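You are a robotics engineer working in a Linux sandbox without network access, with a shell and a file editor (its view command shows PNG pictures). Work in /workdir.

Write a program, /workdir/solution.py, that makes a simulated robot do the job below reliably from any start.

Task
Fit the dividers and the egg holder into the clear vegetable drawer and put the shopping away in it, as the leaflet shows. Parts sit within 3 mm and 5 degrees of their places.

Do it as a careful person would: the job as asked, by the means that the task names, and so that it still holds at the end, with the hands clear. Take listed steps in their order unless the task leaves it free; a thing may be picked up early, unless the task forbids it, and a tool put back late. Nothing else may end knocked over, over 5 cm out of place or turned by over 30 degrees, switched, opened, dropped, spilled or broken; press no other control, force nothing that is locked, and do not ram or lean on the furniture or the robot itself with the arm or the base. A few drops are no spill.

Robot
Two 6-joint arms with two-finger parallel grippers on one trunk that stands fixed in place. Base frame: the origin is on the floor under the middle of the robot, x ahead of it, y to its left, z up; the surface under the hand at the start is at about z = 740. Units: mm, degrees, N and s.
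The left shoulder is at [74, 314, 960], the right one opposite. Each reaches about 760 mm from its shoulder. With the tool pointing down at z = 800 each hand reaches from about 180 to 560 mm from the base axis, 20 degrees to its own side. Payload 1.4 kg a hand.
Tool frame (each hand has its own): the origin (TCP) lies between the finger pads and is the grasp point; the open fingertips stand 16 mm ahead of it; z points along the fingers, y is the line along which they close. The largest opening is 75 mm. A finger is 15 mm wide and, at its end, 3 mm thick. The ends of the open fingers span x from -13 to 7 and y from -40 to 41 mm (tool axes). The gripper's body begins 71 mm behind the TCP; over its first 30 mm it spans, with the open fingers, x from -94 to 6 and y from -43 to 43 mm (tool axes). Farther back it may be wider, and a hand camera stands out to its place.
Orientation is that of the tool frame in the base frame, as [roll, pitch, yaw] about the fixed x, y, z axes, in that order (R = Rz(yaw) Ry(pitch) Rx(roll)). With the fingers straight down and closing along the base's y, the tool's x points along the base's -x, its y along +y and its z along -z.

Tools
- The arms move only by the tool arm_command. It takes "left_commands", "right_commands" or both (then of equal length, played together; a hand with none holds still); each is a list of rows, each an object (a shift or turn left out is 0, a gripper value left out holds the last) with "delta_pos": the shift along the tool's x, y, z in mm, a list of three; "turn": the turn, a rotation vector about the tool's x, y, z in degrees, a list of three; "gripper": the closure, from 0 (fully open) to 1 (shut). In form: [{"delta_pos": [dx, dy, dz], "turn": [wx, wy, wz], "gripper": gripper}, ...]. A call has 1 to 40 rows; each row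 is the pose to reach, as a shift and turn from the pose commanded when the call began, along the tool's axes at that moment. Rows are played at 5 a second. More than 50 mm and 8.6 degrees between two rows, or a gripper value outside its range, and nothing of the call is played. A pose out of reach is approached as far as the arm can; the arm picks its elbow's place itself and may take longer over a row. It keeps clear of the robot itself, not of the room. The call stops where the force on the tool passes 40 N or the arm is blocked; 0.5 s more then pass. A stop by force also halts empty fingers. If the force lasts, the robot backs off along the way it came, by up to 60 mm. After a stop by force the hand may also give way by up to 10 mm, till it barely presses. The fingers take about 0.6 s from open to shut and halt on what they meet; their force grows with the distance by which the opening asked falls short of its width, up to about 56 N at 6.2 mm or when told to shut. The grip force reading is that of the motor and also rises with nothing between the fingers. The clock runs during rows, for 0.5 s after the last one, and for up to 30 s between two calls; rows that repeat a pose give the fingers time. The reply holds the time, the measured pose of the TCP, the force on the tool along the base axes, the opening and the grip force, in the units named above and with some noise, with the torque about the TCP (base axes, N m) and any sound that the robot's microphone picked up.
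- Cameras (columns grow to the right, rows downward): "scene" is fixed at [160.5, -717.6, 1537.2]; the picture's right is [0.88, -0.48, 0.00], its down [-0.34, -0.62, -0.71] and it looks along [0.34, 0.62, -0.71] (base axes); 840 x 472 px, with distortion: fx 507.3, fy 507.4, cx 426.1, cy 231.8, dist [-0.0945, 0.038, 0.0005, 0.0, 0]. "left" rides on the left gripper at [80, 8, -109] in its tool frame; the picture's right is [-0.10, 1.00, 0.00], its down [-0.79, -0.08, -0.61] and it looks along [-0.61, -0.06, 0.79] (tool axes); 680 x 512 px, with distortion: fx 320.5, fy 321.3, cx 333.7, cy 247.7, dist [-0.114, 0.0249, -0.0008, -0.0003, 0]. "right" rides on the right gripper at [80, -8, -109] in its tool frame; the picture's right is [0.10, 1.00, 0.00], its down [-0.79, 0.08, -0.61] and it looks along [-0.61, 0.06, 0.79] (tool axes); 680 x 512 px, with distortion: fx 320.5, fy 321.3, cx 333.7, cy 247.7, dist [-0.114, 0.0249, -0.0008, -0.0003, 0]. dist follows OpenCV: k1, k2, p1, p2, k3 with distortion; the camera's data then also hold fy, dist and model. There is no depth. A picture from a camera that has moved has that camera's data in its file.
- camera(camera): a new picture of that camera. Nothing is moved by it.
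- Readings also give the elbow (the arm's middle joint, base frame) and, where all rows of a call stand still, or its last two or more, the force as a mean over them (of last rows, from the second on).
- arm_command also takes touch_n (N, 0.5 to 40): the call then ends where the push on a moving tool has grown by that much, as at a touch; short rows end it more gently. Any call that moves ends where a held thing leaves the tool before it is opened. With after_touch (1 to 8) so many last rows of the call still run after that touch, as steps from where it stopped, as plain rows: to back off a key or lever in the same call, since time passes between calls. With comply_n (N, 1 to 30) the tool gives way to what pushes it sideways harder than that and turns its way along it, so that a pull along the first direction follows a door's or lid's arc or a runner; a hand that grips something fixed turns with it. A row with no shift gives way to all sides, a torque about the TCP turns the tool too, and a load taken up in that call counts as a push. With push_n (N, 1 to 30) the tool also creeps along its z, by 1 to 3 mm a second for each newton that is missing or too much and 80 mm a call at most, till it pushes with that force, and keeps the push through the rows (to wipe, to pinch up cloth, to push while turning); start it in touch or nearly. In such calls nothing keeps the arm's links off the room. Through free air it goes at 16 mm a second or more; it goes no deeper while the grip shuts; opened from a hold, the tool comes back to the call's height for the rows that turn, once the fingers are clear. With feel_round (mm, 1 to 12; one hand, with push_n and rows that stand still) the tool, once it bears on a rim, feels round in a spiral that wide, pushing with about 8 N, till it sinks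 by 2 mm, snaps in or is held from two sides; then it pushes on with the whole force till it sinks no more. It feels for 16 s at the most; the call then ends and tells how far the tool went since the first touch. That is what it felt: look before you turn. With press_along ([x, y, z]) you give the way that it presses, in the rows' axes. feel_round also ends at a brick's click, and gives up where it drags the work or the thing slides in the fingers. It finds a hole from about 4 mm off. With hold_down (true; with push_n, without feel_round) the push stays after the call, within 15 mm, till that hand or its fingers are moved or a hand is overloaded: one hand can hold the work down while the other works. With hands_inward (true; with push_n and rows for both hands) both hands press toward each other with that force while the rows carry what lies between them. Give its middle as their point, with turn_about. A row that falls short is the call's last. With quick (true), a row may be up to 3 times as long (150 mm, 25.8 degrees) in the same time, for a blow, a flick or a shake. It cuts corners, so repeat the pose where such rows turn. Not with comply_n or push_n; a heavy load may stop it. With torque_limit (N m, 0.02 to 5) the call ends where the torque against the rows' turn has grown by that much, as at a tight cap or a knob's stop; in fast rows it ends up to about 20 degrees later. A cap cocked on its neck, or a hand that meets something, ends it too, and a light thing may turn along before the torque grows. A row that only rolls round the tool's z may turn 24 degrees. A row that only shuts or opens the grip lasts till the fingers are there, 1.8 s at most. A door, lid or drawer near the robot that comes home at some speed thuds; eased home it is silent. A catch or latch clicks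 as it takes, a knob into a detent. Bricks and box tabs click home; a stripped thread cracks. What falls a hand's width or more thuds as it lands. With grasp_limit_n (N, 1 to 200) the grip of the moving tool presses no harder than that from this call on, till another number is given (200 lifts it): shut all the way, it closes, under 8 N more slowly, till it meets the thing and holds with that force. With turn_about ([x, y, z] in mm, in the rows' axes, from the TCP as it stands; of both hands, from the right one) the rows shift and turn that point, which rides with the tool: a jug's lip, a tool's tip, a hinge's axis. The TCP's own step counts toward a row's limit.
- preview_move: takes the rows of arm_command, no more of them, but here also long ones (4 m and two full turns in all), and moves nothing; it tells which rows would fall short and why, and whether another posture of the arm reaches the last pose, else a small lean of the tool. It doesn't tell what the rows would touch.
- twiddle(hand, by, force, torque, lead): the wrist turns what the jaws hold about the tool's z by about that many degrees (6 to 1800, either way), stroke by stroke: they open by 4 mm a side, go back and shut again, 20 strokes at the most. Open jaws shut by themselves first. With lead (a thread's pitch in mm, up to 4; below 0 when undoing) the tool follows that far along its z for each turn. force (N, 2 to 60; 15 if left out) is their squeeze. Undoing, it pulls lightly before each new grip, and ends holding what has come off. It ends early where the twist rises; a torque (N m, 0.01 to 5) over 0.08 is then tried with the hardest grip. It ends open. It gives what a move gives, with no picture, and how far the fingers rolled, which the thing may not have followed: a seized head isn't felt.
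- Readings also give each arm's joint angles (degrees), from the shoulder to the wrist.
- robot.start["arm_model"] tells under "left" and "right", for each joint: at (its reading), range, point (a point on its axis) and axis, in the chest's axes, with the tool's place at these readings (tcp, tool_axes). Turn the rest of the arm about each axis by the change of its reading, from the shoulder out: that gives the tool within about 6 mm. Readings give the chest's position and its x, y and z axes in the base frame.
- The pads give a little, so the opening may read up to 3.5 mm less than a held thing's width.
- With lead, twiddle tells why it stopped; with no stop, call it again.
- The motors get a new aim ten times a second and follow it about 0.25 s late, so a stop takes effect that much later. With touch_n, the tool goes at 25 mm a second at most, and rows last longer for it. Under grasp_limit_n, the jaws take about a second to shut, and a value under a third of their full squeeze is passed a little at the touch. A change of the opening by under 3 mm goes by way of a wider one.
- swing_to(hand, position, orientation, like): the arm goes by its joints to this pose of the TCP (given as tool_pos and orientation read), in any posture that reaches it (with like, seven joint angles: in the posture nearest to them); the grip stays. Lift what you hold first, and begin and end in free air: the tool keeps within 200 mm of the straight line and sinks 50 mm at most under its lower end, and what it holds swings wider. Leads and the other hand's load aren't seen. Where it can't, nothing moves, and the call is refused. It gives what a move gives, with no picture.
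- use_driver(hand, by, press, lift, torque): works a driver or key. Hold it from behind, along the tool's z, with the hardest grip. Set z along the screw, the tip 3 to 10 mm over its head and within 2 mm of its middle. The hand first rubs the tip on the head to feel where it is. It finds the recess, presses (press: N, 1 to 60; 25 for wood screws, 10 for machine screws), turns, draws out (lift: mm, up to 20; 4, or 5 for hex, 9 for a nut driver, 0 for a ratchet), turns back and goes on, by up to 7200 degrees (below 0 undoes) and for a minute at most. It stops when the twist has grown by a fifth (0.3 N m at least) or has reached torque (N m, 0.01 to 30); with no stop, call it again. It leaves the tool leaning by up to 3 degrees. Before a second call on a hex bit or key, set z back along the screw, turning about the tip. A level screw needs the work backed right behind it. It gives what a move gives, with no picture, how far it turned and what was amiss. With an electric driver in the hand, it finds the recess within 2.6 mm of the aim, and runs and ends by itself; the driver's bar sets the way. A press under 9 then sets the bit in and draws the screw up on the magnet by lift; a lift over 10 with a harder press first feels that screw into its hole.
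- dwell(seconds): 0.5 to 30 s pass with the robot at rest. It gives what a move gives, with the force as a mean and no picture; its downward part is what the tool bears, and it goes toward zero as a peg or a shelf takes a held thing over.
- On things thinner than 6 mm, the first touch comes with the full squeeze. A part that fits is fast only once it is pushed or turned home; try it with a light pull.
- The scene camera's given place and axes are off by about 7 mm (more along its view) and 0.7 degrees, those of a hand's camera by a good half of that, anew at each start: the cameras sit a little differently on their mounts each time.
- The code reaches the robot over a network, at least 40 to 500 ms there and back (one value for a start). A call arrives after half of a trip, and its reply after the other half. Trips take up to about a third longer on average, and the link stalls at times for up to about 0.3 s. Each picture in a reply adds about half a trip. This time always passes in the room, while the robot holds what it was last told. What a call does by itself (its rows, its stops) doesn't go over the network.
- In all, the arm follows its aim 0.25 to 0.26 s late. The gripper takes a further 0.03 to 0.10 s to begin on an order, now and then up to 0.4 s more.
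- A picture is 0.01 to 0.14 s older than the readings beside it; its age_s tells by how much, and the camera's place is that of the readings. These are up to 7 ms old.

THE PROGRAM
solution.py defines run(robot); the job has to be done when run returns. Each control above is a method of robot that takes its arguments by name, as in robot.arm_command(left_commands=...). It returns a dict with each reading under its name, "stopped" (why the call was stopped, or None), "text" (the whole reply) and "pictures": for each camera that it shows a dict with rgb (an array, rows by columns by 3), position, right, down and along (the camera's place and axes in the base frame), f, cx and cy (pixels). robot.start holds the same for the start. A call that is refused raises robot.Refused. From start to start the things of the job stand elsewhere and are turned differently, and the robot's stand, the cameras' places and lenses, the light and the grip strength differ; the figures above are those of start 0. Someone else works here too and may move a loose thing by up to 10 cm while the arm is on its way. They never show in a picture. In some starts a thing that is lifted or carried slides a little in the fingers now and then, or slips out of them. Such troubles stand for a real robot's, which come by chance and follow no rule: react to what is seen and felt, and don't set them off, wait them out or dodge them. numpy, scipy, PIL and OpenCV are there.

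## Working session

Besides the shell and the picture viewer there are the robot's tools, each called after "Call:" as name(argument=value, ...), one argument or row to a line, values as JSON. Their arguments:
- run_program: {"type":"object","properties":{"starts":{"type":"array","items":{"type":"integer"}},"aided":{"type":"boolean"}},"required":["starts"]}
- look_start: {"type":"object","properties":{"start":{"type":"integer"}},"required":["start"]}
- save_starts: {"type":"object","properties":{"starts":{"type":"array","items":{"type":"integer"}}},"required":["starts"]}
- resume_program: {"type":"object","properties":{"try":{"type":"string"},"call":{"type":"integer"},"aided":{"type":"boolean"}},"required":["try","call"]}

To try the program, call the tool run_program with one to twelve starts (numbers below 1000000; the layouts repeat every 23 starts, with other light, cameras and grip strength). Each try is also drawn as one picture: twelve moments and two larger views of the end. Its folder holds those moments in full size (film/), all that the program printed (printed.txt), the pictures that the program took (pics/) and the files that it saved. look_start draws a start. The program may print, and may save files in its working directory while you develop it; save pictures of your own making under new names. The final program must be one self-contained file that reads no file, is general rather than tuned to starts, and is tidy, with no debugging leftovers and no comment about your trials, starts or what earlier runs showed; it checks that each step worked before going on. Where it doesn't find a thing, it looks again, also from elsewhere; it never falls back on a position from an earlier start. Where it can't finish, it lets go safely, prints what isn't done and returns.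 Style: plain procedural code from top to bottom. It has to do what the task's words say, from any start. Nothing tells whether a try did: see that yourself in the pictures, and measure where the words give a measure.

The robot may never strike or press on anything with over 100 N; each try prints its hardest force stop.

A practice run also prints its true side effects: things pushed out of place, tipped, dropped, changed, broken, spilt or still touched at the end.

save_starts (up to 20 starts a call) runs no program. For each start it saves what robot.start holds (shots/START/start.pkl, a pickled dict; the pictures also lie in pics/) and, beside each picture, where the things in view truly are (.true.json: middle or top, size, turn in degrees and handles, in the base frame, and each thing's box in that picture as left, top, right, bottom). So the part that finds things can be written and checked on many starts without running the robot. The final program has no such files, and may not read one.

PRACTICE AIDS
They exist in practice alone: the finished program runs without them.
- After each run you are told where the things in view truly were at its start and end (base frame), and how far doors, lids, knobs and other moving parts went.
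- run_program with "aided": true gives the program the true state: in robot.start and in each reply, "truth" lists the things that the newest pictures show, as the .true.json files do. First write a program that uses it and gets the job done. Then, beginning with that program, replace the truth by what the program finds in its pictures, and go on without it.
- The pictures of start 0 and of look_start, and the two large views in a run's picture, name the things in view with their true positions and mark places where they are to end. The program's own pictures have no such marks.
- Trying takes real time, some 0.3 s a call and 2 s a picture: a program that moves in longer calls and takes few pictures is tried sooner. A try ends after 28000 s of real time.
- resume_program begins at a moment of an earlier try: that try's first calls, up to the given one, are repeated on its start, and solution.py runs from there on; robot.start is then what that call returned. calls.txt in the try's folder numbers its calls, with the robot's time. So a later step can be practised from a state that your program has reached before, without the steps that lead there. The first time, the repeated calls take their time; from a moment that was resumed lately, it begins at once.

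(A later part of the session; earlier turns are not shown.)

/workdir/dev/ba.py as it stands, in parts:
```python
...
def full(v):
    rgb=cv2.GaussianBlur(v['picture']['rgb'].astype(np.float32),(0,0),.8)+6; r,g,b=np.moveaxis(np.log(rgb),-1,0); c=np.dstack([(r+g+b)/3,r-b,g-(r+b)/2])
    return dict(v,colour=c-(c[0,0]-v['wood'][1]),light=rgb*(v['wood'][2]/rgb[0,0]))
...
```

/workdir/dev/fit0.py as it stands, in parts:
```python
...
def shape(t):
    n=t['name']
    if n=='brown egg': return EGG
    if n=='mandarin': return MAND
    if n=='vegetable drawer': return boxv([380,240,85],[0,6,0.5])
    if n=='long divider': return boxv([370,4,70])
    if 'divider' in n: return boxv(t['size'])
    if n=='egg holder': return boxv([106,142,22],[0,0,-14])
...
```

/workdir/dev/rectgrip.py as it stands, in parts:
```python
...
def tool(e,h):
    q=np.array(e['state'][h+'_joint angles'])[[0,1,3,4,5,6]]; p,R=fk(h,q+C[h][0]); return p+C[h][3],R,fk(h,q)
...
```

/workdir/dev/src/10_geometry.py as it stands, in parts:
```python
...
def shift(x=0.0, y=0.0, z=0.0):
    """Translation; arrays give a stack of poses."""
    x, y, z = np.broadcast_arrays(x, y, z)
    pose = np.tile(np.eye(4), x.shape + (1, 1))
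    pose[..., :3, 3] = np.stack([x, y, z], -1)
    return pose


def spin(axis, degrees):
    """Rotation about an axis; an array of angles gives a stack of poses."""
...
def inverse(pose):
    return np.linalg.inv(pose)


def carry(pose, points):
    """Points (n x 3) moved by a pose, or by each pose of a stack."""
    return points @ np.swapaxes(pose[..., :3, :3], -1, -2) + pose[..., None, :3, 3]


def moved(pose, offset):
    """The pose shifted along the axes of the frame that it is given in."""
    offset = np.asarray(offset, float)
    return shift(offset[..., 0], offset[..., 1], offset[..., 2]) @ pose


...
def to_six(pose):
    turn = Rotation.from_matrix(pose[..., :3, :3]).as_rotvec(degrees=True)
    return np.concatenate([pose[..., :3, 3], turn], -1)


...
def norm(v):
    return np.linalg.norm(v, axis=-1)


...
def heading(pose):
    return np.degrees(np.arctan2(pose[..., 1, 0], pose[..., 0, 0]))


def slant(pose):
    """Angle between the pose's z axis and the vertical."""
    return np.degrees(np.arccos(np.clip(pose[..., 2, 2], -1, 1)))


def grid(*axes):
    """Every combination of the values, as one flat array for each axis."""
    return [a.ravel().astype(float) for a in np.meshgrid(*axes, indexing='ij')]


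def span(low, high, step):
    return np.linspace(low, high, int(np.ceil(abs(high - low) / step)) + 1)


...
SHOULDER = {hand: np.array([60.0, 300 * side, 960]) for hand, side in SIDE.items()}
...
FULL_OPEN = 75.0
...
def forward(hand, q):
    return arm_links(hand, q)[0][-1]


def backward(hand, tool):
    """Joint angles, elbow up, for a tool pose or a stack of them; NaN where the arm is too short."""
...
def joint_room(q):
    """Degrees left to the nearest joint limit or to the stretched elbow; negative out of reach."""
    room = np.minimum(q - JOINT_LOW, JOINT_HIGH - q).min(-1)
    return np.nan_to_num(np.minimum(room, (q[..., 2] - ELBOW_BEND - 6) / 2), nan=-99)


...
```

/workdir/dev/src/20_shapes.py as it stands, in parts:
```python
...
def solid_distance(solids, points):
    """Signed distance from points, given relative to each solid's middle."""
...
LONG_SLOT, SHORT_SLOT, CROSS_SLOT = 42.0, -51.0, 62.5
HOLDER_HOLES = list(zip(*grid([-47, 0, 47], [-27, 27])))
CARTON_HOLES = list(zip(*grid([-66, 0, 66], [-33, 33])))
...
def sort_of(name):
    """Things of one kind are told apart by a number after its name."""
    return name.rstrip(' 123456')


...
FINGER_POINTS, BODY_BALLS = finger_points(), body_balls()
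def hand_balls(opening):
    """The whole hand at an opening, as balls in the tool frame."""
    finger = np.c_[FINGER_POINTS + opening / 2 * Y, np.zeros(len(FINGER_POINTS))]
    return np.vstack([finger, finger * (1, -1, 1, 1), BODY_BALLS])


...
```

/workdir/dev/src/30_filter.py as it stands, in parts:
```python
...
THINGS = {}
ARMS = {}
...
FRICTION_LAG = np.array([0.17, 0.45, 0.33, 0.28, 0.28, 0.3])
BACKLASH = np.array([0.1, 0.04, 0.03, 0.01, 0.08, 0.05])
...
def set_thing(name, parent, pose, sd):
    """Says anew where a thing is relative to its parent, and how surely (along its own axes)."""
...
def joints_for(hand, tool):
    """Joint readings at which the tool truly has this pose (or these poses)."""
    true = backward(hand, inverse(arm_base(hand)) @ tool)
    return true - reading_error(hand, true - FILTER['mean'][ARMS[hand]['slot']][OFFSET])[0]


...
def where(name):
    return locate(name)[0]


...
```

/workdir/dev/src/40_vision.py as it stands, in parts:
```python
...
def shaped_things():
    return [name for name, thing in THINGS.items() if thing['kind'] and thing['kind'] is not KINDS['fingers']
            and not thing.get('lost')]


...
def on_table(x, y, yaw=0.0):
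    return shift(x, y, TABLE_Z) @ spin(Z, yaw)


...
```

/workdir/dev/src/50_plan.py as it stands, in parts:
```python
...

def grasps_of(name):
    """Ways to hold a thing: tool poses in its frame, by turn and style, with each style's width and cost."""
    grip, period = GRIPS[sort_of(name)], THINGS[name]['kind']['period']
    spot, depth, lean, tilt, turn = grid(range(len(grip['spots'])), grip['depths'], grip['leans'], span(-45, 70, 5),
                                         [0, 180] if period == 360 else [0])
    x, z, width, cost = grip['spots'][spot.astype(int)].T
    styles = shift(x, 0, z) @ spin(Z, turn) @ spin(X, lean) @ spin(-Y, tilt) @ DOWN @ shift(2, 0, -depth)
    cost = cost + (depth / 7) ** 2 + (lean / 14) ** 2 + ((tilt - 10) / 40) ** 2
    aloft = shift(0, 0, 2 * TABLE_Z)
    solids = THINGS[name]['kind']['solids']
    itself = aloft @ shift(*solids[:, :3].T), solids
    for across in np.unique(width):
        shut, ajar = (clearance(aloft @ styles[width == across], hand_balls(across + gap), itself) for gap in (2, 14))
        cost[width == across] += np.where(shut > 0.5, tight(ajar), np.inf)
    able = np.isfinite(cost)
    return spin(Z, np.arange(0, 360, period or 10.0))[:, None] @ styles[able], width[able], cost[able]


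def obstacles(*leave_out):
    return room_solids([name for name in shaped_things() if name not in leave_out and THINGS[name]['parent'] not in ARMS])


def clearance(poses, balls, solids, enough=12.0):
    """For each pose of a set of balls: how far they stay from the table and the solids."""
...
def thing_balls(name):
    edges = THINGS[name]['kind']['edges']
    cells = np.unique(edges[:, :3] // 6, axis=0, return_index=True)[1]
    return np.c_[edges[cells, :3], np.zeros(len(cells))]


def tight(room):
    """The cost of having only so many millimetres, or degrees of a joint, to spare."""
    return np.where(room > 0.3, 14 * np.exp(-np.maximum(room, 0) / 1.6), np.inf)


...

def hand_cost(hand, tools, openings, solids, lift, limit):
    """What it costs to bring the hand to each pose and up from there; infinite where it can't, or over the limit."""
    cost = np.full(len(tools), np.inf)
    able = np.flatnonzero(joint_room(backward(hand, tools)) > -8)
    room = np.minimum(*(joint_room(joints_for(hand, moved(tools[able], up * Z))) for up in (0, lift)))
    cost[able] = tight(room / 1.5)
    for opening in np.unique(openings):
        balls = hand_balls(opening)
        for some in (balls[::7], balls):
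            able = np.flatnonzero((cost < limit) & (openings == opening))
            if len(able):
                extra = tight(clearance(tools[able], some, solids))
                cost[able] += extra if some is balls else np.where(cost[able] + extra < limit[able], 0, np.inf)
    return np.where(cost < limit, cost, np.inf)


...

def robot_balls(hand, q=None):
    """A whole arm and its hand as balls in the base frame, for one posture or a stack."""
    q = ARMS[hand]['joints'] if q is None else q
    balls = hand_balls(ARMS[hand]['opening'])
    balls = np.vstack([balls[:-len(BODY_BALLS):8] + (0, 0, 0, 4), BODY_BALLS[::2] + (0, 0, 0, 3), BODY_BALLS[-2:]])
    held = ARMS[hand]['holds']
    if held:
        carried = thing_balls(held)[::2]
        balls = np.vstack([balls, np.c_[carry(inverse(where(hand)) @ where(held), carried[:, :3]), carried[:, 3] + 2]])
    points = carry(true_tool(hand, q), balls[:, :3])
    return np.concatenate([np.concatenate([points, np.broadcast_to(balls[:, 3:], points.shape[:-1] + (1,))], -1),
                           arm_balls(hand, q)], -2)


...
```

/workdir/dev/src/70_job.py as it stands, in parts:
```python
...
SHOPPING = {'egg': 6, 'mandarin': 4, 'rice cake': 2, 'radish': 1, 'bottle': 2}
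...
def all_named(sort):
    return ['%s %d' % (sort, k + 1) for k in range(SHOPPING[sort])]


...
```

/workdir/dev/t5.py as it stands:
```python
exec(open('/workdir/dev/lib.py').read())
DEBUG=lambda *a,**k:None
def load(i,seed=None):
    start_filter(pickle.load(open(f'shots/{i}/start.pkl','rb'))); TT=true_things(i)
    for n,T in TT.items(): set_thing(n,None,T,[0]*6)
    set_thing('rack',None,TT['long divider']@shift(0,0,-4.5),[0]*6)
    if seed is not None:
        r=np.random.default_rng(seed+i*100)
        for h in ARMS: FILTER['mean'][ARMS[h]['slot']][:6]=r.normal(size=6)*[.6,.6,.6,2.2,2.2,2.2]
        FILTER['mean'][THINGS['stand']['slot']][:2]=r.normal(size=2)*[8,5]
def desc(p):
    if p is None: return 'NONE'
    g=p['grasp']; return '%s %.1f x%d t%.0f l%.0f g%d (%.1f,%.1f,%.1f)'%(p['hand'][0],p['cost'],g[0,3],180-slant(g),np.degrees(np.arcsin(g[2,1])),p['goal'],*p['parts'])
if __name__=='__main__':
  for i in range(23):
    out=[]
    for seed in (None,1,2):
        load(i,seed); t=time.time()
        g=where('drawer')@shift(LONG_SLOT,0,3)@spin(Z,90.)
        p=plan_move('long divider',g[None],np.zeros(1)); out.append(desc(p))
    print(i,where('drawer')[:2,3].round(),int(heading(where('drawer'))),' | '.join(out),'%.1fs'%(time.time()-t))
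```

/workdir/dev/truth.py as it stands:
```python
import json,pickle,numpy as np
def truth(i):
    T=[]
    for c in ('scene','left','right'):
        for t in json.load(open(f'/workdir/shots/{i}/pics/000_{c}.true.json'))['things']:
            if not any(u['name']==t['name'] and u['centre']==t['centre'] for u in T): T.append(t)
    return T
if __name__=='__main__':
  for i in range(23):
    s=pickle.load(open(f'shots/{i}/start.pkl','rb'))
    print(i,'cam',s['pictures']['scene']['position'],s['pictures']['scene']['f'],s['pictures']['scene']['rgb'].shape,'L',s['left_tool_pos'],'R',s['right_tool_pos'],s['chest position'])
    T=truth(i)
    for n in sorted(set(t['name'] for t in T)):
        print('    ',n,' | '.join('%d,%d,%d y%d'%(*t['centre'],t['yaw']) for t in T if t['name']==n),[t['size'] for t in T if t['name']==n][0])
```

```bash
cd /workdir; ls runs/012_start0 runs/012_start0/pics | head -30; grep -v '^  v' runs/012_start0/debug.txt | cut -c1-200; grep -v '^  v' runs/012_start1/debug.txt | cut -c1-200; tail -16 runs/012_start1/debug.txt | cut -c1-260; python3 - <<'EOF'
import pickle,numpy as np
np.set_printoptions(suppress=True,precision=2,linewidth=200)
L=pickle.load(open('/workdir/runs/012_start0/log.pkl','rb'))
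for m in L['moves']: print(m['hand'][0],m['way'].astype(int),'err',m['q']-m['path'][-1],'lead',m['aim']-m['q'])
print(L['plays'][0]['reply']['text'])
EOF
```

```text
runs/012_start0:
calls.txt
debug.txt
film
film.png
log.pkl
pics
printed.txt
solution.py

runs/012_start0/pics:
000_left.json
000_left.png
000_right.json
000_right.png
000_scene.json
000_scene.png
005_scene.json
005_scene.png
007_left.json
007_left.png
010_left.json
010_left.png
012_left.json
012_left.png
015_left.json
015_left.png
017_left.json
017_left.png
020_left.json
drawer 0.76(520,68,0) 0.49(520,92,0) 0.45(520,140,0) 0.45(520,44,2) 0.43(514,116,0)
leaflet 0.85(736,18,-2) 0.52(736,48,-2) 0.43(756,24,-4) 0.46(741,84,-4) 0.24(761,54,-10)
rack 0.89(346,52,91) 0.63(346,28,91) 0.61(346,84,91) 0.59(350,-44,90) 0.60(350,4,90)
egg holder 0.87(435,420,88) 0.33(410,445,176) 0.33(455,440,176) 0.32(455,400,0) 0.43(385,425,88)
carton 0.69(575,385,88) 0.35(540,405,0) 0.20(355,-685,0) 0.18(330,-685,0) 0.18(310,-685,0)
radish 1 0.64(320,430,-96) 0.36(320,450,-96) 0.37(315,410,-104) 0.23(725,105,80) 0.26(320,470,88)
rice cake 1 0.76(355,-240,168) 0.70(415,-390,80) 0.33(415,-410,80) 0.25(355,-260,16) 0.27(360,-220,144) 0.25(435,-390,104)
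bottle 1 0.82(600,-420,0) 0.78(325,-345,0) 0.06(565,-410,0)
mandarin 1 0.83(610,-320,0) 0.86(705,-295,0) 0.78(675,-175,0) 0.73(565,-190,0) 0.25(725,-295,0) 0.14(630,-320,0) 0.15(685,-300,0) 0.13(610,-300,0)
egg 1 0.46(705,360,0) 0.50(505,540,0) 0.44(715,470,0) 0.70(538,317,90) 0.44(585,550,0) 0.66(538,383,90) 0.25(695,465,0) 0.20(685,360,0) 0.22(565,545,0) 0.21(490,525,0)
drawer 0.76(466,-28,0) 0.68(484,-40,0) 0.42(466,-82,2) 0.40(466,-52,2) 0.41(448,-16,0)
leaflet 0.84(697,-83,-2) 0.48(717,-89,4) 0.51(707,-65,-4) 0.44(707,-107,2) 0.24(737,-89,10)
rack 0.84(286,-36,87) 0.61(286,-4,87) 0.62(282,-84,87) 0.65(282,-60,87) 0.60(290,52,87)
egg holder 0.87(355,305,80) 0.25(375,320,168) 0.28(330,290,168) 0.26(370,285,176) 0.19(640,-150,96)
carton 0.78(500,285,88) 0.48(500,350,88) 0.50(465,320,176) 0.44(495,220,88) 0.37(500,305,88)
radish 1 0.63(240,355,-87) 0.41(240,375,-87) 0.35(240,395,96) 0.38(240,335,-96) 0.16(685,-5,88)
rice cake 1 0.72(360,-330,0) 0.68(270,-480,88) 0.26(270,-500,88) 0.19(360,-350,24) 0.28(230,-450,8) 0.25(245,-475,48)
bottle 1 0.84(545,-345,0) 0.82(505,-430,0) 0.13(510,-365,0)
mandarin 1 0.85(500,-565,0) 0.78(630,-540,0) 0.84(380,-470,0) 0.73(630,-300,0) 0.19(650,-545,0) 0.15(520,-570,0) 0.14(485,-550,0) 0.12(645,-285,0)
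egg 1 0.49(655,320,0) 0.52(655,250,0) 0.74(463,222,87) 0.47(570,440,0) 0.45(485,445,0) 0.60(645,-30,0) 0.20(635,320,0) 0.18(670,265,0) 0.18(635,245,0) 0.15(675,320,0)
  v1 l: lefs=0.63/0.5/85 leat=0.86/1.9/36 drar=0.89/0.7/29 carn=0.93/1.5/189 rad1=0.89/0.9/39 eggr=0.90/0.9/258 egg1=0.83/0.1/22 egg3=0.54/0.5/26 egg4=0.66/0.6/8
  v2 l: lefs=0.88/0.5/85 leat=0.76/1.0/31 drar=0.71/2.2/189 lonr=0.99/0.6/50 carn=0.94/0.7/126 rad1=0.71/0.7/70 eggr=0.94/0.5/239 cro1=0.95/0.6/51 shor=0.97/0.3/14 egg1=0.74/1.1/29 egg3=0.59/0.8/26 egg4=0.53/1.1/22 egg6=0.51/0.4/17
  v3 l: lefs=0.92/0.6/86 leat=0.79/1.3/20 drar=0.72/1.6/279 lonr=0.97/0.5/77 carn=0.91/0.6/198 eggr=0.91/0.7/24 cro2=0.97/0.4/45 ric1=0.80/0.3/46 ric2=0.83/0.4/23 shor=0.92/0.6/30 man1=0.91/0.6/21 man2=0.90/0.4/28 egg1=0.86/1.5/29 egg3=0.50/0.2/29 egg4=0.43/0.
  v4 l: lefs=0.93/0.5/86 leat=0.88/2.2/84 drar=0.85/1.1/142 man1=0.82/0.9/21 man3=0.82/0.8/24 man4=0.89/0.1/8 egg2=0.67/0.8/13 egg3=0.64/0.8/31 egg4=0.54/1.3/35 bot1=0.94/0.5/25 bot2=0.97/0.3/33
  v5 l: lefs=0.90/0.5/86 leat=0.82/1.6/82 drar=0.84/1.2/201 lonr=0.81/1.3/65 cro1=0.82/1.1/33 cro2=0.73/1.6/36 shor=0.84/1.0/34 man1=0.86/0.1/9 man2=0.63/0.3/8 man3=0.70/0.4/17 man4=0.84/0.1/9 egg2=0.64/0.8/16 bot1=0.94/0.5/17 bot2=0.82/0.5/24
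  v6 l: lefs=0.93/0.3/86 leat=0.91/1.0/57 drar=0.94/1.1/50 carn=0.95/0.2/54 egg2=0.65/0.4/13 egg3=0.62/0.9/30 egg4=0.61/0.8/30 egg5=0.61/0.6/16
  v7 l: lefs=0.82/0.4/86 leat=0.83/0.5/35 drar=0.87/0.8/83 carn=0.90/1.3/221 eggr=0.93/0.7/134 egg1=0.69/0.8/32 egg4=0.61/0.2/18 egg5=0.55/0.3/29 egg6=0.60/0.4/29
  v8 l: lefs=0.91/0.4/86 carn=0.87/0.5/16 egg3=0.82/1.2/10 egg4=0.64/0.2/35 egg5=0.59/0.3/34 egg6=0.60/0.1/15
  v9 r: rigs=0.82/0.1/82 leat=0.98/0.4/15 drar=0.80/0.9/72 ric1=0.75/0.3/62 ric2=0.66/0.3/68 man1=0.93/0.1/27 man2=0.90/0.2/32 man3=0.88/0.3/23 man4=0.77/0.5/19 bot1=0.81/0.4/34 bot2=0.90/0.1/16
  v10 r: rigs=0.92/0.1/82 leat=0.86/0.6/16 drar=0.72/2.0/240 lonr=0.97/0.3/69 carn=0.85/0.6/43 cro1=0.98/0.2/9 cro2=0.93/0.7/50 ric1=0.81/0.5/56 ric2=0.79/0.9/70 shor=0.88/0.4/33 man1=0.90/0.5/29 man2=0.93/0.5/31 man4=0.90/0.1/21 egg1=0.79/0.1/12 egg3=0.48/0.3
  v11 r: rigs=0.90/0.2/82 leat=0.81/0.1/60 drar=0.72/0.9/278 lonr=0.98/0.3/59 carn=0.90/0.6/56 rad1=0.62/0.8/57 eggr=0.92/1.0/189 cro1=0.95/1.7/48 shor=0.86/0.5/10 man4=0.84/0.6/28 egg3=0.42/0.3/21 egg6=0.43/0.1/22 bot1=0.92/0.1/32
  v12 r: rigs=0.95/0.2/82 leat=0.95/1.0/117 drar=0.89/1.0/159 carn=0.83/0.4/130 eggr=0.97/0.4/75 man4=0.90/0.9/21 egg1=0.86/0.2/18 egg2=0.59/1.0/12 egg3=0.46/0.2/19 !egg4=0.39/0.2/22 !egg5=0.37/0.4/20 !egg6=0.38/0.8/27
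  v13 r: rigs=0.83/0.3/82 leat=0.96/1.2/76 drar=0.78/0.9/216 lonr=0.87/1.4/65 carn=0.85/0.3/66 rad1=0.45/0.3/34 eggr=0.93/0.1/24 cro1=0.70/3.9/40 cro2=0.89/0.4/14 shor=0.69/1.2/34 egg1=0.68/0.5/8 egg2=0.62/0.8/20 !egg3=0.37/0.2/18 egg4=0.44/0.3/16 !egg5=0.37/0
  v14 r: rigs=0.98/0.1/82 leat=0.92/0.6/111 drar=0.93/0.4/65 man3=0.92/1.3/34 man4=0.95/0.7/38 egg2=0.59/0.4/14 bot1=0.67/0.5/26
  v15 r: rigs=0.86/0.1/82 leat=0.83/0.2/45 drar=0.80/0.8/94 ric1=0.73/0.6/37 man1=0.94/0.4/33 man2=0.86/1.2/35 man3=0.95/0.4/16 man4=0.82/0.7/11 egg2=0.72/0.1/8 bot1=0.93/0.4/36 bot2=0.91/1.0/41
  v16 r: rigs=0.94/0.3/82 leat=0.85/0.8/32 man1=0.91/0.4/32 man3=0.92/0.3/25 man4=0.94/1.2/37 bot1=0.92/0.6/23 bot2=0.75/0.8/32
l [-1 -1  1 -1 -1  1] err [ 0.08 -0.26  0.17  0.06 -0.23  0.09] lead [-0.35 -0.23  0.19 -0.35 -0.13  0.26]
r [-1 -1  1 -1  1 -1] err [ 0.2  -0.48  0.3  -0.07  0.53 -0.  ] lead [-0.47 -0.01  0.06 -0.22 -0.17 -0.35]
l [ 1  1 -1  1  1 -1] err [-0.25  0.02  0.28 -0.27  0.19 -0.  ] lead [ 0.48  0.6  -0.72  0.53  0.28 -0.39]
l [ 1 -1  1 -1 -1  1] err [ 0.19 -0.21  0.17 -0.17 -0.19  0.01] lead [ 0.17 -0.16 -0.04 -0.02 -0.15  0.3 ]
l [ 1  1 -1  1  1  1] err [0.16 0.09 0.17 0.06 0.31 0.11] lead [ 0.1   0.63 -0.84  0.42  0.17  0.19]
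l [-1  1 -1 -1 -1 -1] err [-0.05  0.63 -0.92  0.3  -0.13  0.08] lead [-0.31  0.05  0.16 -0.43 -0.27 -0.53]
l [-1 -1  1  1 -1 -1] err [-0.01 -0.05 -0.14  0.56  0.16 -0.27] lead [-0.32 -0.51  0.35 -0.26 -0.49 -0.23]
l [-1  1 -1 -1  1  1] err [-0.04 -0.12  0.74 -1.18  0.27  0.1 ] lead [-0.29  0.57 -1.17  0.65  0.04  0.24]
l [-1 -1  1  1  1  1] err [ 0.14 -0.1  -0.16 -0.07  0.12  0.15] lead [-0.45 -0.38  0.2   0.37  0.05  0.14]
l [-1  1 -1  1  1  1] err [-0.28  0.49 -0.57  0.34 -0.34 -0.18] lead [-0.1   0.07 -0.04 -0.01  0.45  0.39]
l [-1 -1  1 -1 -1 -1] err [ 0.31 -0.62  0.33 -0.35  0.1   0.11] lead [-0.55 -0.05  0.03 -0.06 -0.54 -0.51]
r [ 1  1 -1  1 -1 -1] err [ 0.11  0.43 -0.15  0.   -0.35 -0.14] lead [ 0.06  0.3  -0.36  0.32 -0.26 -0.21]
r [ 1 -1  1 -1 -1  1] err [-0.31  0.09 -0.21 -0.07 -0.82  0.15] lead [ 0.43 -0.56  0.49 -0.19  0.38  0.27]
r [ 1  1 -1  1  1  1] err [ 0.24 -0.27  0.35  0.21  0.16  0.06] lead [ 0.03  0.74 -0.69  0.15  0.37  0.29]
r [-1  1 -1 -1 -1 -1] err [ 0.01  0.22 -0.16  0.27  0.21  0.14] lead [-0.4   0.38 -0.36 -0.6  -0.48 -0.52]
r [-1 -1  1  1 -1 -1] err [-0.04  0.03 -0.19  0.03  0.02 -0.12] lead [-0.36 -0.52  0.48  0.09 -0.4  -0.33]
r [-1  1 -1 -1  1  1] err [-0.12  0.15  0.07 -0.31 -0.12 -0.28] lead [-0.26  0.33 -0.41 -0.16  0.45  0.59]
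r [-1 -1  1  1  1  1] err [ 0.02 -0.39  0.68 -0.51  0.22  0.22] lead [-0.34 -0.19 -0.33  0.76  0.17  0.23]
r [-1  1 -1  1  1  1] err [ 0.01 -0.48  0.8  -0.33 -0.15 -0.18] lead [-0.34  1.07 -1.42  0.84  0.43  0.52]
r [-1 -1  1 -1 -1 -1] err [ 0.23 -0.17  0.05 -0.11  0.26  0.32] lead [-0.56  0.02 -0.21  0.21 -0.62 -0.59]
time_s: 3.3
left_tool_pos: [151.1, 559.1, 1020.7]
left_orientation: [179.7, 15.3, -110.0]
left_ft_force: [0.6, 0.9, 0.7]
left_mean force: [1.04, 1.85, 1.62]
left_torque: [-0.05, -0.04, -0.04]
left_grip_width: 75.0
left_grasp_force: 0.0
left_joint angles: [-70.4, -3.3, 0.0, 97.8, 70.2, 90.2, -0.4]
left_elbow: [61.9, 303.9, 1224.0]
right_tool_pos: [264.4, -70.6, 973.6]
right_orientation: [-180.0, 0.2, -179.8]
right_ft_force: [1.3, -0.3, -0.2]
right_mean force: [-0.31, -0.39, 0.12]
right_torque: [-0.01, -0.01, -0.01]
right_grip_width: 75.0
right_grasp_force: 0.0
right_joint angles: [42.8, 14.3, 0.0, 89.8, 75.7, 90.1, 42.6]
right_elbow: [122.9, -242.1, 1216.0]
left joints allow a turn about the tool's z of: [120.0, -120.0]
chest position: [0.1, -0.0, 960.0]
chest axes: [[1.0, 0.0, 0.0], [0.0, 1.0, 0.0], [0.0, 0.0, 1.0]]
```

```bash
cd /workdir; cat > dev/t6.py <<'EOF'
exec(open('/workdir/dev/lib.py').read())
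for r in sys.argv[1:]:
  L=pickle.load(open(f'/workdir/runs/{r}/log.pkl','rb'))
  for m in L['moves']:
    h=m['hand']; F=forward(h,m['q']); G=forward(h,m['path'][-1]); P=forward(h,m['aim']-(FRICTION_LAG+BACKLASH)*m['way'])
    print(h[0],m['q'].round(0),'err',(F-G)[:3,3].round(1),'vs ff',(F-P)[:3,3].round(1),to_six(F@inverse(P))[3:],(m['q']-backward(h,P)))
EOF
python3 dev/t6.py 012_start0 012_start1
```

```text
l [-70.  -3.  98.  70.  90.  -0.] err [ 0.7 -1.4  0.3] vs ff [ 0.7 -1.4  0.3] [-0.06 -0.24 -0.05] [ 0.08 -0.26  0.17  0.06 -0.23  0.09]
r [-70.  -4.  98.  70.  91.  -1.] err [-1.   1.   0.7] vs ff [-1.   1.   0.7] [-0.4   0.4   0.06] [ 0.2  -0.48  0.3  -0.07  0.53 -0.  ]
l [-44.  27.  71.  82.  91. -29.] err [-1.4  1.5 -1.3] vs ff [-1.4  0.7 -0.9] [0.05 0.06 0.25] [-0.21 -0.11  0.36 -0.24  0.08  0.04]
l [  8.   3. 102.  75.  90.   8.] err [-0.3 -1.3  0.1] vs ff [-0.8 -1.  -0.3] [-0.24 -0.18 -0.05] [ 0.1  -0.33  0.4  -0.27 -0.21  0.05]
l [40. 23. 72. 76. 92. 15.] err [-0.7  0.4 -1.3] vs ff [-1.4  0.3 -1.3] [0.26 0.05 0.02] [ 0.17 -0.14  0.48 -0.13  0.19  0.16]
l [26. 36. 48. 71. 90.  2.] err [ 1.7 -0.9 -0.5] vs ff [ 0.8 -1.2 -1. ] [-0.11  0.13  0.09] [ 0.04  0.44 -0.52  0.14 -0.09  0.18]
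l [ 21.  34.  59.  73.  72. -52.] err [-1.4  1.3  0.7] vs ff [-2.1  0.9 -0.5] [ 0.34  0.45 -0.14] [ 0.05  0.02  0.01  0.55  0.13 -0.12]
l [-8. 37. 52. 65. 87. -7.] err [ 2.4  1.4 -1.7] vs ff [ 1.3  0.9 -2.7] [ 0.27 -0.17  0.22] [ 0.02 -0.08  0.81 -0.94  0.32  0.11]
l [-16.  19.  82.  69.  89.  -6.] err [ 1.1 -0.4  1.3] vs ff [-0.3 -0.5 -0.1] [0.27 0.05 0.08] [ 0.18 -0.11  0.16 -0.08  0.31  0.21]
l [-26.  36.  52.  75.  96.  18.] err [-0.1  1.4 -1.1] vs ff [-0.5  1.  -1.8] [-0.24  0.33  0.1 ] [-0.17  0.42 -0.32  0.3  -0.09 -0.04]
l [-70.  -4.  98.  70.  91.  -0.] err [ 1.1 -0.7  1.3] vs ff [ 0.7 -0.9  0.5] [ 0.36  0.01 -0.08] [ 0.28 -0.44  0.33 -0.23  0.18  0.16]
r [-44.  28.  71.  82.  90. -29.] err [ 1.7  0.6 -2.1] vs ff [ 1.3  0.9 -1.2] [0.19 0.05 0.35] [ 0.21  0.19  0.   -0.03 -0.1  -0.14]
r [  8.   4. 101.  75.  89.   8.] err [1.1 1.3 0.4] vs ff [0.8 1.7 0.2] [ 0.76 -0.06 -0.24] [-0.16  0.07 -0.13 -0.1  -0.74  0.08]
r [40. 22. 72. 76. 92. 15.] err [-2.5 -0.6  0.1] vs ff [-2.6 -0.   0.1] [-0.13  0.19  0.18] [ 0.24 -0.25  0.33  0.14 -0.01  0.06]
r [27. 36. 49. 71. 91.  2.] err [-0.3 -0.6 -1.2] vs ff [-1.4  0.3 -1.2] [-0.22  0.36 -0.07] [ 0.13  0.11 -0.    0.31  0.12  0.17]
r [ 21.  34.  59.  73.  72. -52.] err [ 0.8 -0.1  0.7] vs ff [-0.6  0.4  0.3] [-0.07  0.08  0.1 ] [ 0.09  0.03 -0.12  0.2   0.04 -0.02]
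r [-8. 37. 52. 66. 87. -7.] err [ 1.1 -1.  -1.2] vs ff [ 0.5 -0.1 -1.4] [-0.01  0.07  0.24] [-0.01  0.16  0.05 -0.13 -0.09 -0.24]
r [-16.  18.  83.  69.  89.  -6.] err [-0.8 -0.1 -0.7] vs ff [-0.8  0.2 -1.3] [-0.18 -0.03 -0.08] [ 0.07 -0.3   0.69 -0.47  0.19  0.12]
r [-26.  35.  54.  74.  96.  18.] err [-1.1  0.9 -0.1] vs ff [-0.9  1.1 -0.4] [-0.01 -0.06  0.25] [ 0.07 -0.58  1.06 -0.55 -0.07 -0.17]
r [-70.  -3.  98.  70.  91.  -0.] err [0.6 0.1 0.6] vs ff [ 0.6  0.7 -0.2] [-0.49  0.03 -0.01] [ 0.29 -0.51  0.57 -0.5   0.26  0.24]
l [-71.  -4.  98.  70.  91.  -1.] err [-3.2  0.1  0.6] vs ff [-3.2  0.1  0.6] [0.49 0.36 0.35] [-0.32 -0.51  0.37 -0.21  0.49 -0.11]
r [-71.  -3.  98.  70.  91.  -1.] err [-2.5 -0.8  1. ] vs ff [-2.5 -0.8  1. ] [-0.4   0.39  0.14] [-0.25 -0.21  0.01 -0.05  0.38 -0.51]
l [-43.  27.  71.  82.  90. -29.] err [ 1.9 -1.8 -1. ] vs ff [ 0.4 -0.9 -0.2] [-0.12 -0.21 -0.18] [ 0.05 -0.18  0.28 -0.18 -0.23 -0.13]
l [  8.   3. 101.  76.  89.   8.] err [-0.2 -2.7  0.9] vs ff [-0.6 -2.3  0.8] [-0.61 -0.1   0.23] [ 0.09 -0.24  0.06 -0.01 -0.6   0.31]
l [40. 23. 72. 75. 93. 15.] err [ 0.5 -2.4 -0.8] vs ff [-0.4 -2.8 -0.1] [-0.19 -0.29 -0.02] [ 0.38  0.02 -0.02 -0.33  0.1   0.35]
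l [26. 36. 48. 71. 91.  1.] err [2.9 3.3 0.5] vs ff [2.5 1.2 1.1] [-0.08 -0.34  0.2 ] [-0.24  0.21 -0.53 -0.02  0.06 -0.07]
l [ 21.  34.  60.  73.  72. -51.] err [-2.3  0.   0.5] vs ff [-1.2 -0.2  1.1] [-0.03  0.02 -0.03] [ 0.08 -0.25  0.15  0.09 -0.02  0.06]
l [-8. 38. 51. 66. 87. -7.] err [ 1.5  2.5 -1.7] vs ff [ 1.6  2.1 -0.8] [0.12 0.05 0.16] [-0.18  0.6  -0.82  0.26  0.1  -0.07]
l [-16.  18.  83.  69.  89.  -6.] err [-1.7 -0.9  0.1] vs ff [-1.3 -0.1  0.4] [0.14 0.01 0.21] [ 0.02 -0.31  0.32 -0.04  0.18  0.2 ]
l [-26.  35.  53.  74.  96.  18.] err [-1.1 -0.1 -1.8] vs ff [-1.5  0.3 -1.1] [0.04 0.24 0.13] [-0.06 -0.22  0.61 -0.19  0.15  0.03]
l [-70.  -3.  97.  71.  90.  -1.] err [0.7 0.6 2.6] vs ff [-0.1  0.1  2.2] [ 0.14  0.06 -0.41] [ 0.04 -0.01 -0.49  0.38 -0.   -0.39]
r [-43.  27.  70.  82.  90. -29.] err [ 1.9  1.5 -0.8] vs ff [ 0.9  0.4 -0.2] [ 0.23 -0.02  0.35] [ 0.09  0.22 -0.28  0.21 -0.18 -0.26]
r [  8.   3. 101.  75.  89.   8.] err [-0.   1.8  0.2] vs ff [0.2 1.6 0.6] [ 0.6  -0.06 -0.12] [-0.05 -0.04 -0.1  -0.   -0.59  0.07]
r [40. 23. 72. 76. 92. 15.] err [-0.5 -0.8 -2. ] vs ff [-0.7 -0.3 -1.6] [-0.14  0.32  0.08] [-0.01  0.12  0.19  0.02 -0.12 -0.07]
r [26. 36. 48. 72. 91.  1.] err [ 1.2 -0.7 -0.1] vs ff [ 1.  -0.5 -0.8] [-0.2   0.17 -0.03] [-0.07  0.52 -0.73  0.46  0.08 -0.08]
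r [ 21.  34.  59.  73.  72. -52.] err [-0.2  0.6  0.5] vs ff [-0.2  0.3 -0.8] [-0.03  0.2   0.17] [ 0.02  0.23 -0.21  0.22 -0.08 -0.14]
r [-8. 37. 52. 66. 87. -7.] err [ 2.3 -1.8 -0.6] vs ff [ 2.2 -1.8 -1.8] [ 0.11 -0.15 -0.14] [-0.22  0.46 -0.29 -0.29 -0.15 -0.02]
r [-16.  18.  82.  69.  90.  -6.] err [-0.7  0.8  1.4] vs ff [0.3 0.  0.4] [-0.35 -0.09 -0.24] [ 0.16 -0.1   0.04 -0.12  0.38  0.33]
r [-26.  36.  52.  75.  96.  18.] err [-0.5 -0.3 -0.1] vs ff [ 0.2 -0.8 -0.5] [-0.13  0.31  0.17] [ 0.01  0.42 -0.59  0.36  0.19 -0.23]
r [-70.  -3.  98.  70.  90.  -1.] err [ 1.6 -0.1 -0.3] vs ff [ 1.5 -1.1  0. ] [-0.27 -0.3   0.34] [ 0.09  0.01  0.01 -0.38 -0.26 -0.2 ]
```

```bash
cd /workdir; python3 - <<'EOF'
p='dev/src/50_plan.py'; s=open(p).read()
old=s[s.index("def hand_cost"):s.index("def robot_balls")]
s=s.replace(old,'''def level_above(name, pose):
    """The height at which a thing's underside is clear of all that is near this pose."""
    poses, rows = obstacles(name, 'leaflet')
    near = solid_distance(rows, carry(inverse(poses), pose[None, :3, 3])[:, 0]) < THINGS[name]['kind']['size'] + 70
    return max((poses[near, 2, 3] + rows[near, 5]).max(initial=0) + 8, pose[2, 3] + 45)


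def hand_cost(hand, tools, openings, solids, lift, limit):
    """What it costs to have the hand at each pose and to lift it from there; infinite from the limit on."""
    cost = np.full(len(tools), np.inf)
    able = np.flatnonzero(joint_room(backward(hand, tools)) > -8)
    room = [joint_room(joints_for(hand, moved(tools[able], up * Z))) for up in (0, lift[able, None])]
    cost[able] = tight(np.minimum(*room) / 1.5)
    for opening in np.unique(openings):
        balls = hand_balls(opening)
        for some in (balls[::7], balls):
            able = np.flatnonzero((cost < limit) & (openings == opening))
            if len(able):
                extra = tight(clearance(tools[able], some, solids))
                cost[able] += extra if some is balls else np.where(cost[able] + extra < limit[able], 0, np.inf)
    return np.where(cost < limit, cost, np.inf)


def plan_release(name, hand, held, widths, costs, goals, limit):
    """The cheapest goal, turn and style in which to let go of a thing, as their numbers, with the cost."""
    releases = where(goals['parent']) @ goals['releases']
    before = goals['costs'][:, None, None] + np.zeros((len(held), 1)) + costs
    order, around, best = np.argsort(before, None), obstacles(name), None
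    level = level_above(name, where(goals['parent']) @ goals['rests'][0])
    for start in range(0, len(order), 4000):
        some = order[start:start + 4000]
        some = some[before.flat[some] < limit]
        if len(some) == 0:
            break
        goal, turn, style = np.unravel_index(some, before.shape)
        total = before.flat[some] + hand_cost(hand, releases[goal] @ held[turn, style], widths[style] + 4, around,
                                              level - releases[goal, 2, 3], limit - before.flat[some])
        k = np.argmin(total)
        if total[k] < limit:
            limit, best = total[k], (goal[k], turn[k], style[k])
    return best, limit


def plan_move(name, goals, limit):
    """The cheapest way for either hand to take a thing to one of the goals, or None."""
    held, widths, costs = grasps_of(name)
    pose, plan = where(name), None
    tools = (pose @ held).reshape(-1, 4, 4)
    lift = np.full(len(tools), level_above(name, pose) - pose[2, 3])
    for hand in sorted(ARMS, key=lambda hand: norm(SHOULDER[hand] - pose[:3, 3])):
        picks = hand_cost(hand, tools, np.tile(widths + 8, len(held)), obstacles(name), lift,
                          np.tile(limit - costs, len(held))).reshape(held.shape[:2])
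        best, limit = plan_release(name, hand, held, widths, picks.min(0) + costs, goals, limit)
        if best:
            style = best[2]
            plan = dict(hand=hand, grasp=held[np.argmin(picks[:, style]), style], width=widths[style], cost=limit)
            DEBUG(plan.update(best=best, held=held[best[1:]], parts=(costs[style], picks[:, style].min(), goals['costs'][best[0]])))
    return plan


def best_opening(name, tool, width, least):
    """The opening that leaves the fingers as much room outside as inside."""
    gaps = span(least, min(FULL_OPEN - width, 24), 1.5)
    room = np.array([clearance(tool[None], hand_balls(width + gap)[:-len(BODY_BALLS)], obstacles(name))[0] for gap in gaps])
    return width + gaps[np.argmax(np.minimum(room + 1, gaps / 2) + gaps / 100)]


''')
s=s.replace('''    return spin(Z, np.arange(0, 360, period or 10.0))[:, None] @ styles[able], width[able], cost[able]
''','''    return turns_of(name) @ styles[able], width[able], cost[able]
''').replace('''def grasps_of(name):''','''def turns_of(name):
    """The turns about its z that leave a thing looking the same, as a column of poses."""
    return spin(Z, np.arange(0, 360, THINGS[name]['kind']['period'] or 10.0))[:, None]


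def grasps_of(name):''')
open(p,'w').write(s)
EOF
cat > dev/src/55_places.py <<'EOF'
# ---------------------------------------------------------------- where the leaflet puts things
# In the drawer's frame. The long divider runs across it; two cross dividers part the front into
# three compartments and the short one parts the back into two.

FLOOR, INNER_X, INNER_Y = 3.0, 117.0, 187.0
FRONT, BACK = (LONG_SLOT - 2 - INNER_X) / 2, (LONG_SLOT + 2 + INNER_X) / 2
OUTER_BAY = (CROSS_SLOT + 2 + INNER_Y) / 2
EGG_SEAT = 11.0
# Each compartment's middle, half its size, the turn of what lies in it, and their spots from the middle.
BAYS = {
    'mandarin': ((FRONT, 0), (78, 60), 0, list(zip(*grid([38, -38], [29, -29])))),
    'rice cake': ((FRONT, -OUTER_BAY), (78, 61), 0, [(0, -29), (0, 29)]),
    'radish': ((BACK, (INNER_Y + SHORT_SLOT + 2) / 2), (36, 118), -90, [(0, 0)]),
    'bottle': ((BACK, (SHORT_SLOT - 2 - INNER_Y) / 2), (36, 67), 0, [(0, -31), (0, 31)]),
}
# How each may be let go of where the fingers have no room: shifts along x and y, heights and rolls.
LEEWAY = {
    'mandarin': ([0, -4, 4], [0], [0, 5, 10], [0]),
    'rice cake': ([0], span(-12, 12, 3), span(0, 40, 5), span(-24, 24, 8)),
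    'radish': ([0, -3, 3], [0, -10, 10], span(0, 55, 5), span(-36, 36, 12)),
    'bottle': ([0, -5, 5], [0, -4, 4], [0], [0]),
}


def relative(name, parent):
    return inverse(where(parent)) @ where(name)


def seats_of(name):
    """The poses in which things of this sort are to end, and the thing whose frame they are in."""
    sort = sort_of(name)
    if sort == 'long divider':
        return 'drawer', (shift(LONG_SLOT, 0, FLOOR) @ spin(Z, 90.0))[None]
    if sort in ('short divider', 'cross divider'):
        side, slots = (1, [SHORT_SLOT]) if sort == 'short divider' else (-1, [CROSS_SLOT, -CROSS_SLOT])
        seats = []
        for slot in slots:
            at_wall = np.array([side * INNER_X, slot])
            at_long = carry(relative('long divider', 'drawer'), np.array([[slot, -2 * side, 0]]))[0, :2]
            turn = np.degrees(np.arctan2(*(side * (at_wall - at_long))[::-1]))
            seats.append(shift(*(at_wall + at_long) / 2, FLOOR) @ spin(Z, turn))
        return 'drawer', np.array(seats)
    if sort == 'egg holder':
        return 'drawer', shift(FRONT, OUTER_BAY, FLOOR)[None]
    if sort == 'egg':
        return 'egg holder', shift(*np.array(HOLDER_HOLES).T, EGG_SEAT)
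    middle, _, turn, spots = BAYS[sort]
    return 'drawer', shift(*(middle + np.array(spots)).T, FLOOR) @ spin(Z, turn)


def in_place(name):
    """Whether a thing is known to sit where the leaflet shows it."""
    if name not in shaped_things() or THINGS[name]['parent'] in ARMS:
        return False
    sort, period = sort_of(name), THINGS[name]['kind']['period']
    parent, seats = seats_of(name)
    pose = relative(name, parent)
    off = inverse(seats[np.argmin(norm(seats[:, :3, 3] - pose[:3, 3]))]) @ pose
    turned = abs((heading(off) + period / 2) % period - period / 2) if period else 0
    if sort == 'egg':
        return norm(off[:3, 3] + 10 * off[:3, 2] - 10 * Z) < 5 and slant(off) < 15
    if sort in BAYS:
        middle, half = BAYS[sort][:2]
        body = carry(pose, THINGS[name]['kind']['solids'][:1, :3])[0]
        low = body[2] < FLOOR + THINGS[name]['kind']['solids'][0, 2] + 9
        return (abs(body[:2] - middle) < half).all() and low and turned < 20 and (sort != 'bottle' or slant(off) < 12)
    return norm(off[:3, 3]) < 2.8 and max(turned, slant(off)) < 3


def goals_of(name):
    """Where a thing may be let go of, where it then comes to rest, and what each choice costs."""
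    sort = sort_of(name)
    parent, seats = seats_of(name)
    free = np.ones(len(seats), bool)
    for other in shaped_things():
        if other != name and sort_of(other) == sort and in_place(other):
            free[np.argmin(np.where(free, norm(seats[:, :3, 3] - relative(other, parent)[:3, 3]), np.inf))] = False
    if sort == 'egg' and (free & (seats[:, 0, 3] == 0)).any():
        free &= seats[:, 0, 3] == 0
    seats = seats[free][:1] if sort == 'rice cake' else seats[free]
    if sort == 'egg':
        seat, up = grid(range(len(seats)), [1.5, 4])
        rests = seats[seat.astype(int)]
        return dict(parent=parent, rests=rests, releases=moved(rests, up[:, None] * Z), costs=(up - 1.5) / 1.5)
    if sort not in LEEWAY:
        return dict(parent=parent, rests=seats, releases=seats, costs=np.zeros(len(seats)))
    seat, x, y, up, roll = grid(range(len(seats)), *LEEWAY[sort])
    rests, balls, axis = shift(x, y, 0) @ seats[seat.astype(int)], thing_balls(name), THINGS[name]['kind']['solids'][0, 2]
    releases = rests @ shift(0, 0, axis) @ spin(X, roll) @ shift(0, 0, -axis)
    lowest = carry(releases, balls[:, :3])[..., 2].min(1)
    releases = moved(releases, (lowest[np.argmin(abs(roll))] - lowest + up + 1.2)[:, None] * Z)
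    room = [clearance(where(parent) @ moved(poses, 8 * Z), balls, obstacles(name)) for poses in (releases, rests)]
    costs = tight(np.minimum(room[0] + 1, room[1] + 4)) + (x * x + y * y) / 50 + up / 5 + (roll / 18) ** 2
    return dict(parent=parent, rests=rests, releases=releases, costs=costs)


def stopovers(name):
    """Goals on the table, or in the carton, from which the thing can be taken anew with a better grip."""
    parent, seats = seats_of(name)
    target = (where(parent) @ seats)[:, :3, 3].mean(0)
    if sort_of(name) == 'egg' and 'carton' in shaped_things():
        rests = where('carton') @ shift(*np.array(CARTON_HOLES).T, EGG_SEAT)
        room = clearance(rests, thing_balls(name), obstacles(name, 'carton'), 40) + 20
    else:
        x, y, yaw = grid(span(270, 720, 25), span(-620, 560, 25), span(-90, 90, 45) if THINGS[name]['kind']['period'] else [0])
        rests = on_table(x, y, yaw)
        room = clearance(moved(rests, 100 * Z), thing_balls(name)[::4], (moved(obstacles(name)[0], 100 * Z), obstacles(name)[1]), 40)
    shoulder = min(SHOULDER.values(), key=lambda shoulder: norm(shoulder - target))
    reach = norm((rests[:, :3, 3] - shoulder)[:, :2])
    costs = tight(room / 4 - 3) + ((reach - 400) / 90) ** 2 + np.where(norm(rests[:, :3, 3] - where(name)[:3, 3]) < 30, np.inf, 0)
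    best = np.argsort(costs)[:40]
    return dict(parent=None, rests=rests[best], releases=moved(rests[best], 1.2 * Z), costs=costs[best])
EOF
cat > dev/t7.py <<'EOF'
exec(open('/workdir/dev/t5.py').read().split("if __name__")[0])
def load_full(i,seed=None):
    load(i,seed)
    f=sorted(glob.glob(f'/workdir/dev/lay_{i}.pkl'))
    P=pickle.load(open(f[0],'rb'))
    for n,T in P.items():
        if sort_of(n) in ('leaflet','carton','radish','rice cake','bottle'): set_thing(n if n!='radish' else 'radish 1',None,T,[0]*6)
def d2(p,g):
    if p is None: return 'NONE'
    k=p['best'][0]; rel=g['releases'][k]; tool=where(g['parent'])@rel@p['held']
    return '%s %.1f t%.0f l%.0f up%.0f (%.1f,%.1f,%.1f)'%(p['hand'][0],p['cost'],180-slant(tool),np.degrees(np.arcsin(tool[2,1])),rel[2,3]-g['rests'][k][2,3],*p['parts'])
def sim(i,seed=None,verbose=True):
    load_full(i,seed); out=[]
    names=['long divider','short divider','cross divider 1','cross divider 2','egg holder']+[n for s in SHOPPING for n in all_named(s)]
    for n in names:
        if n not in THINGS: continue
        t=time.time(); txt=''
        for leg in range(3):
            g=goals_of(n); p=plan_move(n,g,25 if leg or n.split()[-1][0] not in '123456' or 'div' in n else 14); txt+=d2(p,g)
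            if p is None and 'div' not in n:
                g=stopovers(n); p=plan_move(n,g,40); txt+=' -> relay '+d2(p,g)+' '
                if p is None: break
                set_thing(n,None,g['rests'][p['best'][0]],[0]*6); continue
            if p: set_thing(n,g['parent'],g['rests'][p['best'][0]],[0]*6); txt+=' @%s'%relative(n,'drawer')[:2,3].round().astype(int)
            break
        out.append((n,txt,time.time()-t))
        if verbose: print('  %-16s %s %.1fs'%out[-1])
    return out
if __name__=='__main__':
    for i in sys.argv[1].split(','): print('layout',i); sim(int(i))
EOF
python3 - <<'EOF'
import pickle,glob
for f in sorted(glob.glob('/workdir/dev/prep_0*.pkl')):
    d=pickle.load(open(f,'rb')); pickle.dump(d['things'],open('/workdir/dev/lay_%d.pkl'%d['st'],'wb')) if d['run']!='007' else 0
for s in (0,1):
    pickle.dump(pickle.load(open(f'/workdir/runs/012_start{s}/log.pkl','rb'))['poses'],open(f'/workdir/dev/lay_{s}.pkl','wb'))
EOF
python3 dev/t7.py 0,1
```

```text
layout 0
  long divider     l 7.5 t45 l0 up0 (6.3,0.0,0.0) @[42  0] 0.5s
  short divider    l 1.9 t40 l0 up0 (1.2,0.0,0.0) @[ 80 -51] 0.0s
  cross divider 1  l 0.1 t10 l0 up0 (0.1,0.0,0.0) @[-38  62] 0.0s
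  cross divider 2  l 0.2 t20 l0 up0 (0.1,0.0,0.0) @[-38 -62] 0.0s
  egg holder       l 0.5 t5 l0 up0 (0.5,0.0,0.0) @[-38 126] 0.1s
  egg 1            l 2.3 t5 l0 up2 (1.7,0.3,0.0) @[-38 153] 0.4s
  egg 2            l 2.3 t5 l0 up2 (1.7,0.3,0.0) @[-38  99] 0.4s
  egg 3            l 4.6 t26 l-6 up2 (2.0,0.3,0.0) @[ 8 99] 0.7s
  egg 4            l 13.8 t40 l6 up4 (2.5,0.6,1.7) @[  8 153] 0.3s
  egg 5            NONE -> relay l 9.7 t45 l0 up1 (2.5,4.9,1.3) l 6.3 t6 l-6 up2 (2.0,1.1,0.0) @[-86  99] 0.8s
  egg 6            l 12.8 t21 l6 up4 (2.0,0.0,1.7) @[-86 153] 1.0s
  mandarin 1       r 2.7 t45 l-7 up1 (1.8,0.3,0.1) @[ 0 29] 0.2s
  mandarin 2       r 3.4 t50 l7 up1 (2.1,0.2,0.5) @[-72  29] 0.2s
  mandarin 3       r 5.7 t20 l-14 up1 (2.4,1.6,0.5) @[ -4 -29] 1.0s
  mandarin 4       r 8.6 t26 l7 up11 (2.4,0.0,2.5) @[-72 -29] 0.8s
  rice cake 1      r 3.1 t22 l-16 up4 (0.8,0.0,1.5) @[ -38 -149] 0.3s
  rice cake 2      r 10.6 t24 l24 up32 (2.2,0.0,7.1) @[-38 -97] 0.5s
  radish 1         l 13.1 t13 l-12 up52 (0.3,0.0,10.5) @[80 69] 2.0s
  bottle 1         r 2.8 t35 l0 up1 (2.6,0.0,0.0) @[  80 -151] 0.2s
  bottle 2         r 2.9 t40 l0 up1 (2.8,0.0,0.0) @[ 80 -89] 0.3s
layout 1
  long divider     r 0.5 t30 l0 up0 (0.4,0.0,0.0) @[42  0] 0.5s
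  short divider    r 0.3 t25 l0 up0 (0.2,0.0,0.0) @[ 80 -51] 0.0s
  cross divider 1  r 0.1 t10 l0 up0 (0.1,0.0,0.0) @[-38 -62] 0.1s
  cross divider 2  l 0.2 t20 l0 up0 (0.1,0.0,0.0) @[-38  62] 0.1s
  egg holder       l 0.5 t5 l0 up0 (0.5,0.0,0.0) @[-38 126] 0.1s
  egg 1            l 2.3 t5 l0 up2 (1.7,0.3,0.0) @[-38 153] 0.5s
  egg 2            l 2.6 t30 l0 up2 (1.9,0.1,0.0) @[-38  99] 0.3s
  egg 3            l 4.0 t21 l-6 up2 (2.0,0.0,0.0) @[ 8 99] 1.6s
  egg 4            NONE -> relay NONE  0.3s
  egg 5            l 7.4 t18 l-18 up4 (3.5,0.3,1.7) @[-86  99] 0.7s
  egg 6            l 11.6 t26 l6 up4 (2.0,0.0,1.7) @[  8 153] 1.1s
  mandarin 1       r 2.7 t45 l-7 up1 (1.8,0.3,0.1) @[ 0 29] 0.3s
  mandarin 2       r 2.6 t9 l-7 up1 (1.1,0.1,0.5) @[ -4 -29] 0.9s
  mandarin 3       r 3.3 t45 l7 up1 (1.8,0.3,0.5) @[-72  29] 0.4s
  mandarin 4       r 4.1 t15 l14 up1 (3.1,0.0,0.1) @[-76 -29] 1.3s
  rice cake 1      r 2.9 t19 l-16 up4 (0.8,0.0,1.5) @[ -38 -149] 0.3s
  rice cake 2      r 10.6 t24 l24 up32 (2.2,0.0,7.1) @[-38 -97] 0.6s
  radish 1         l 13.5 t23 l12 up52 (0.9,0.7,10.5) @[80 69] 2.4s
  bottle 1         r 0.9 t25 l0 up1 (0.3,0.0,0.3) @[ 80 -93] 0.2s
  bottle 2         r 1.9 t20 l0 up1 (1.9,0.0,0.0) @[  80 -151] 0.3s
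```

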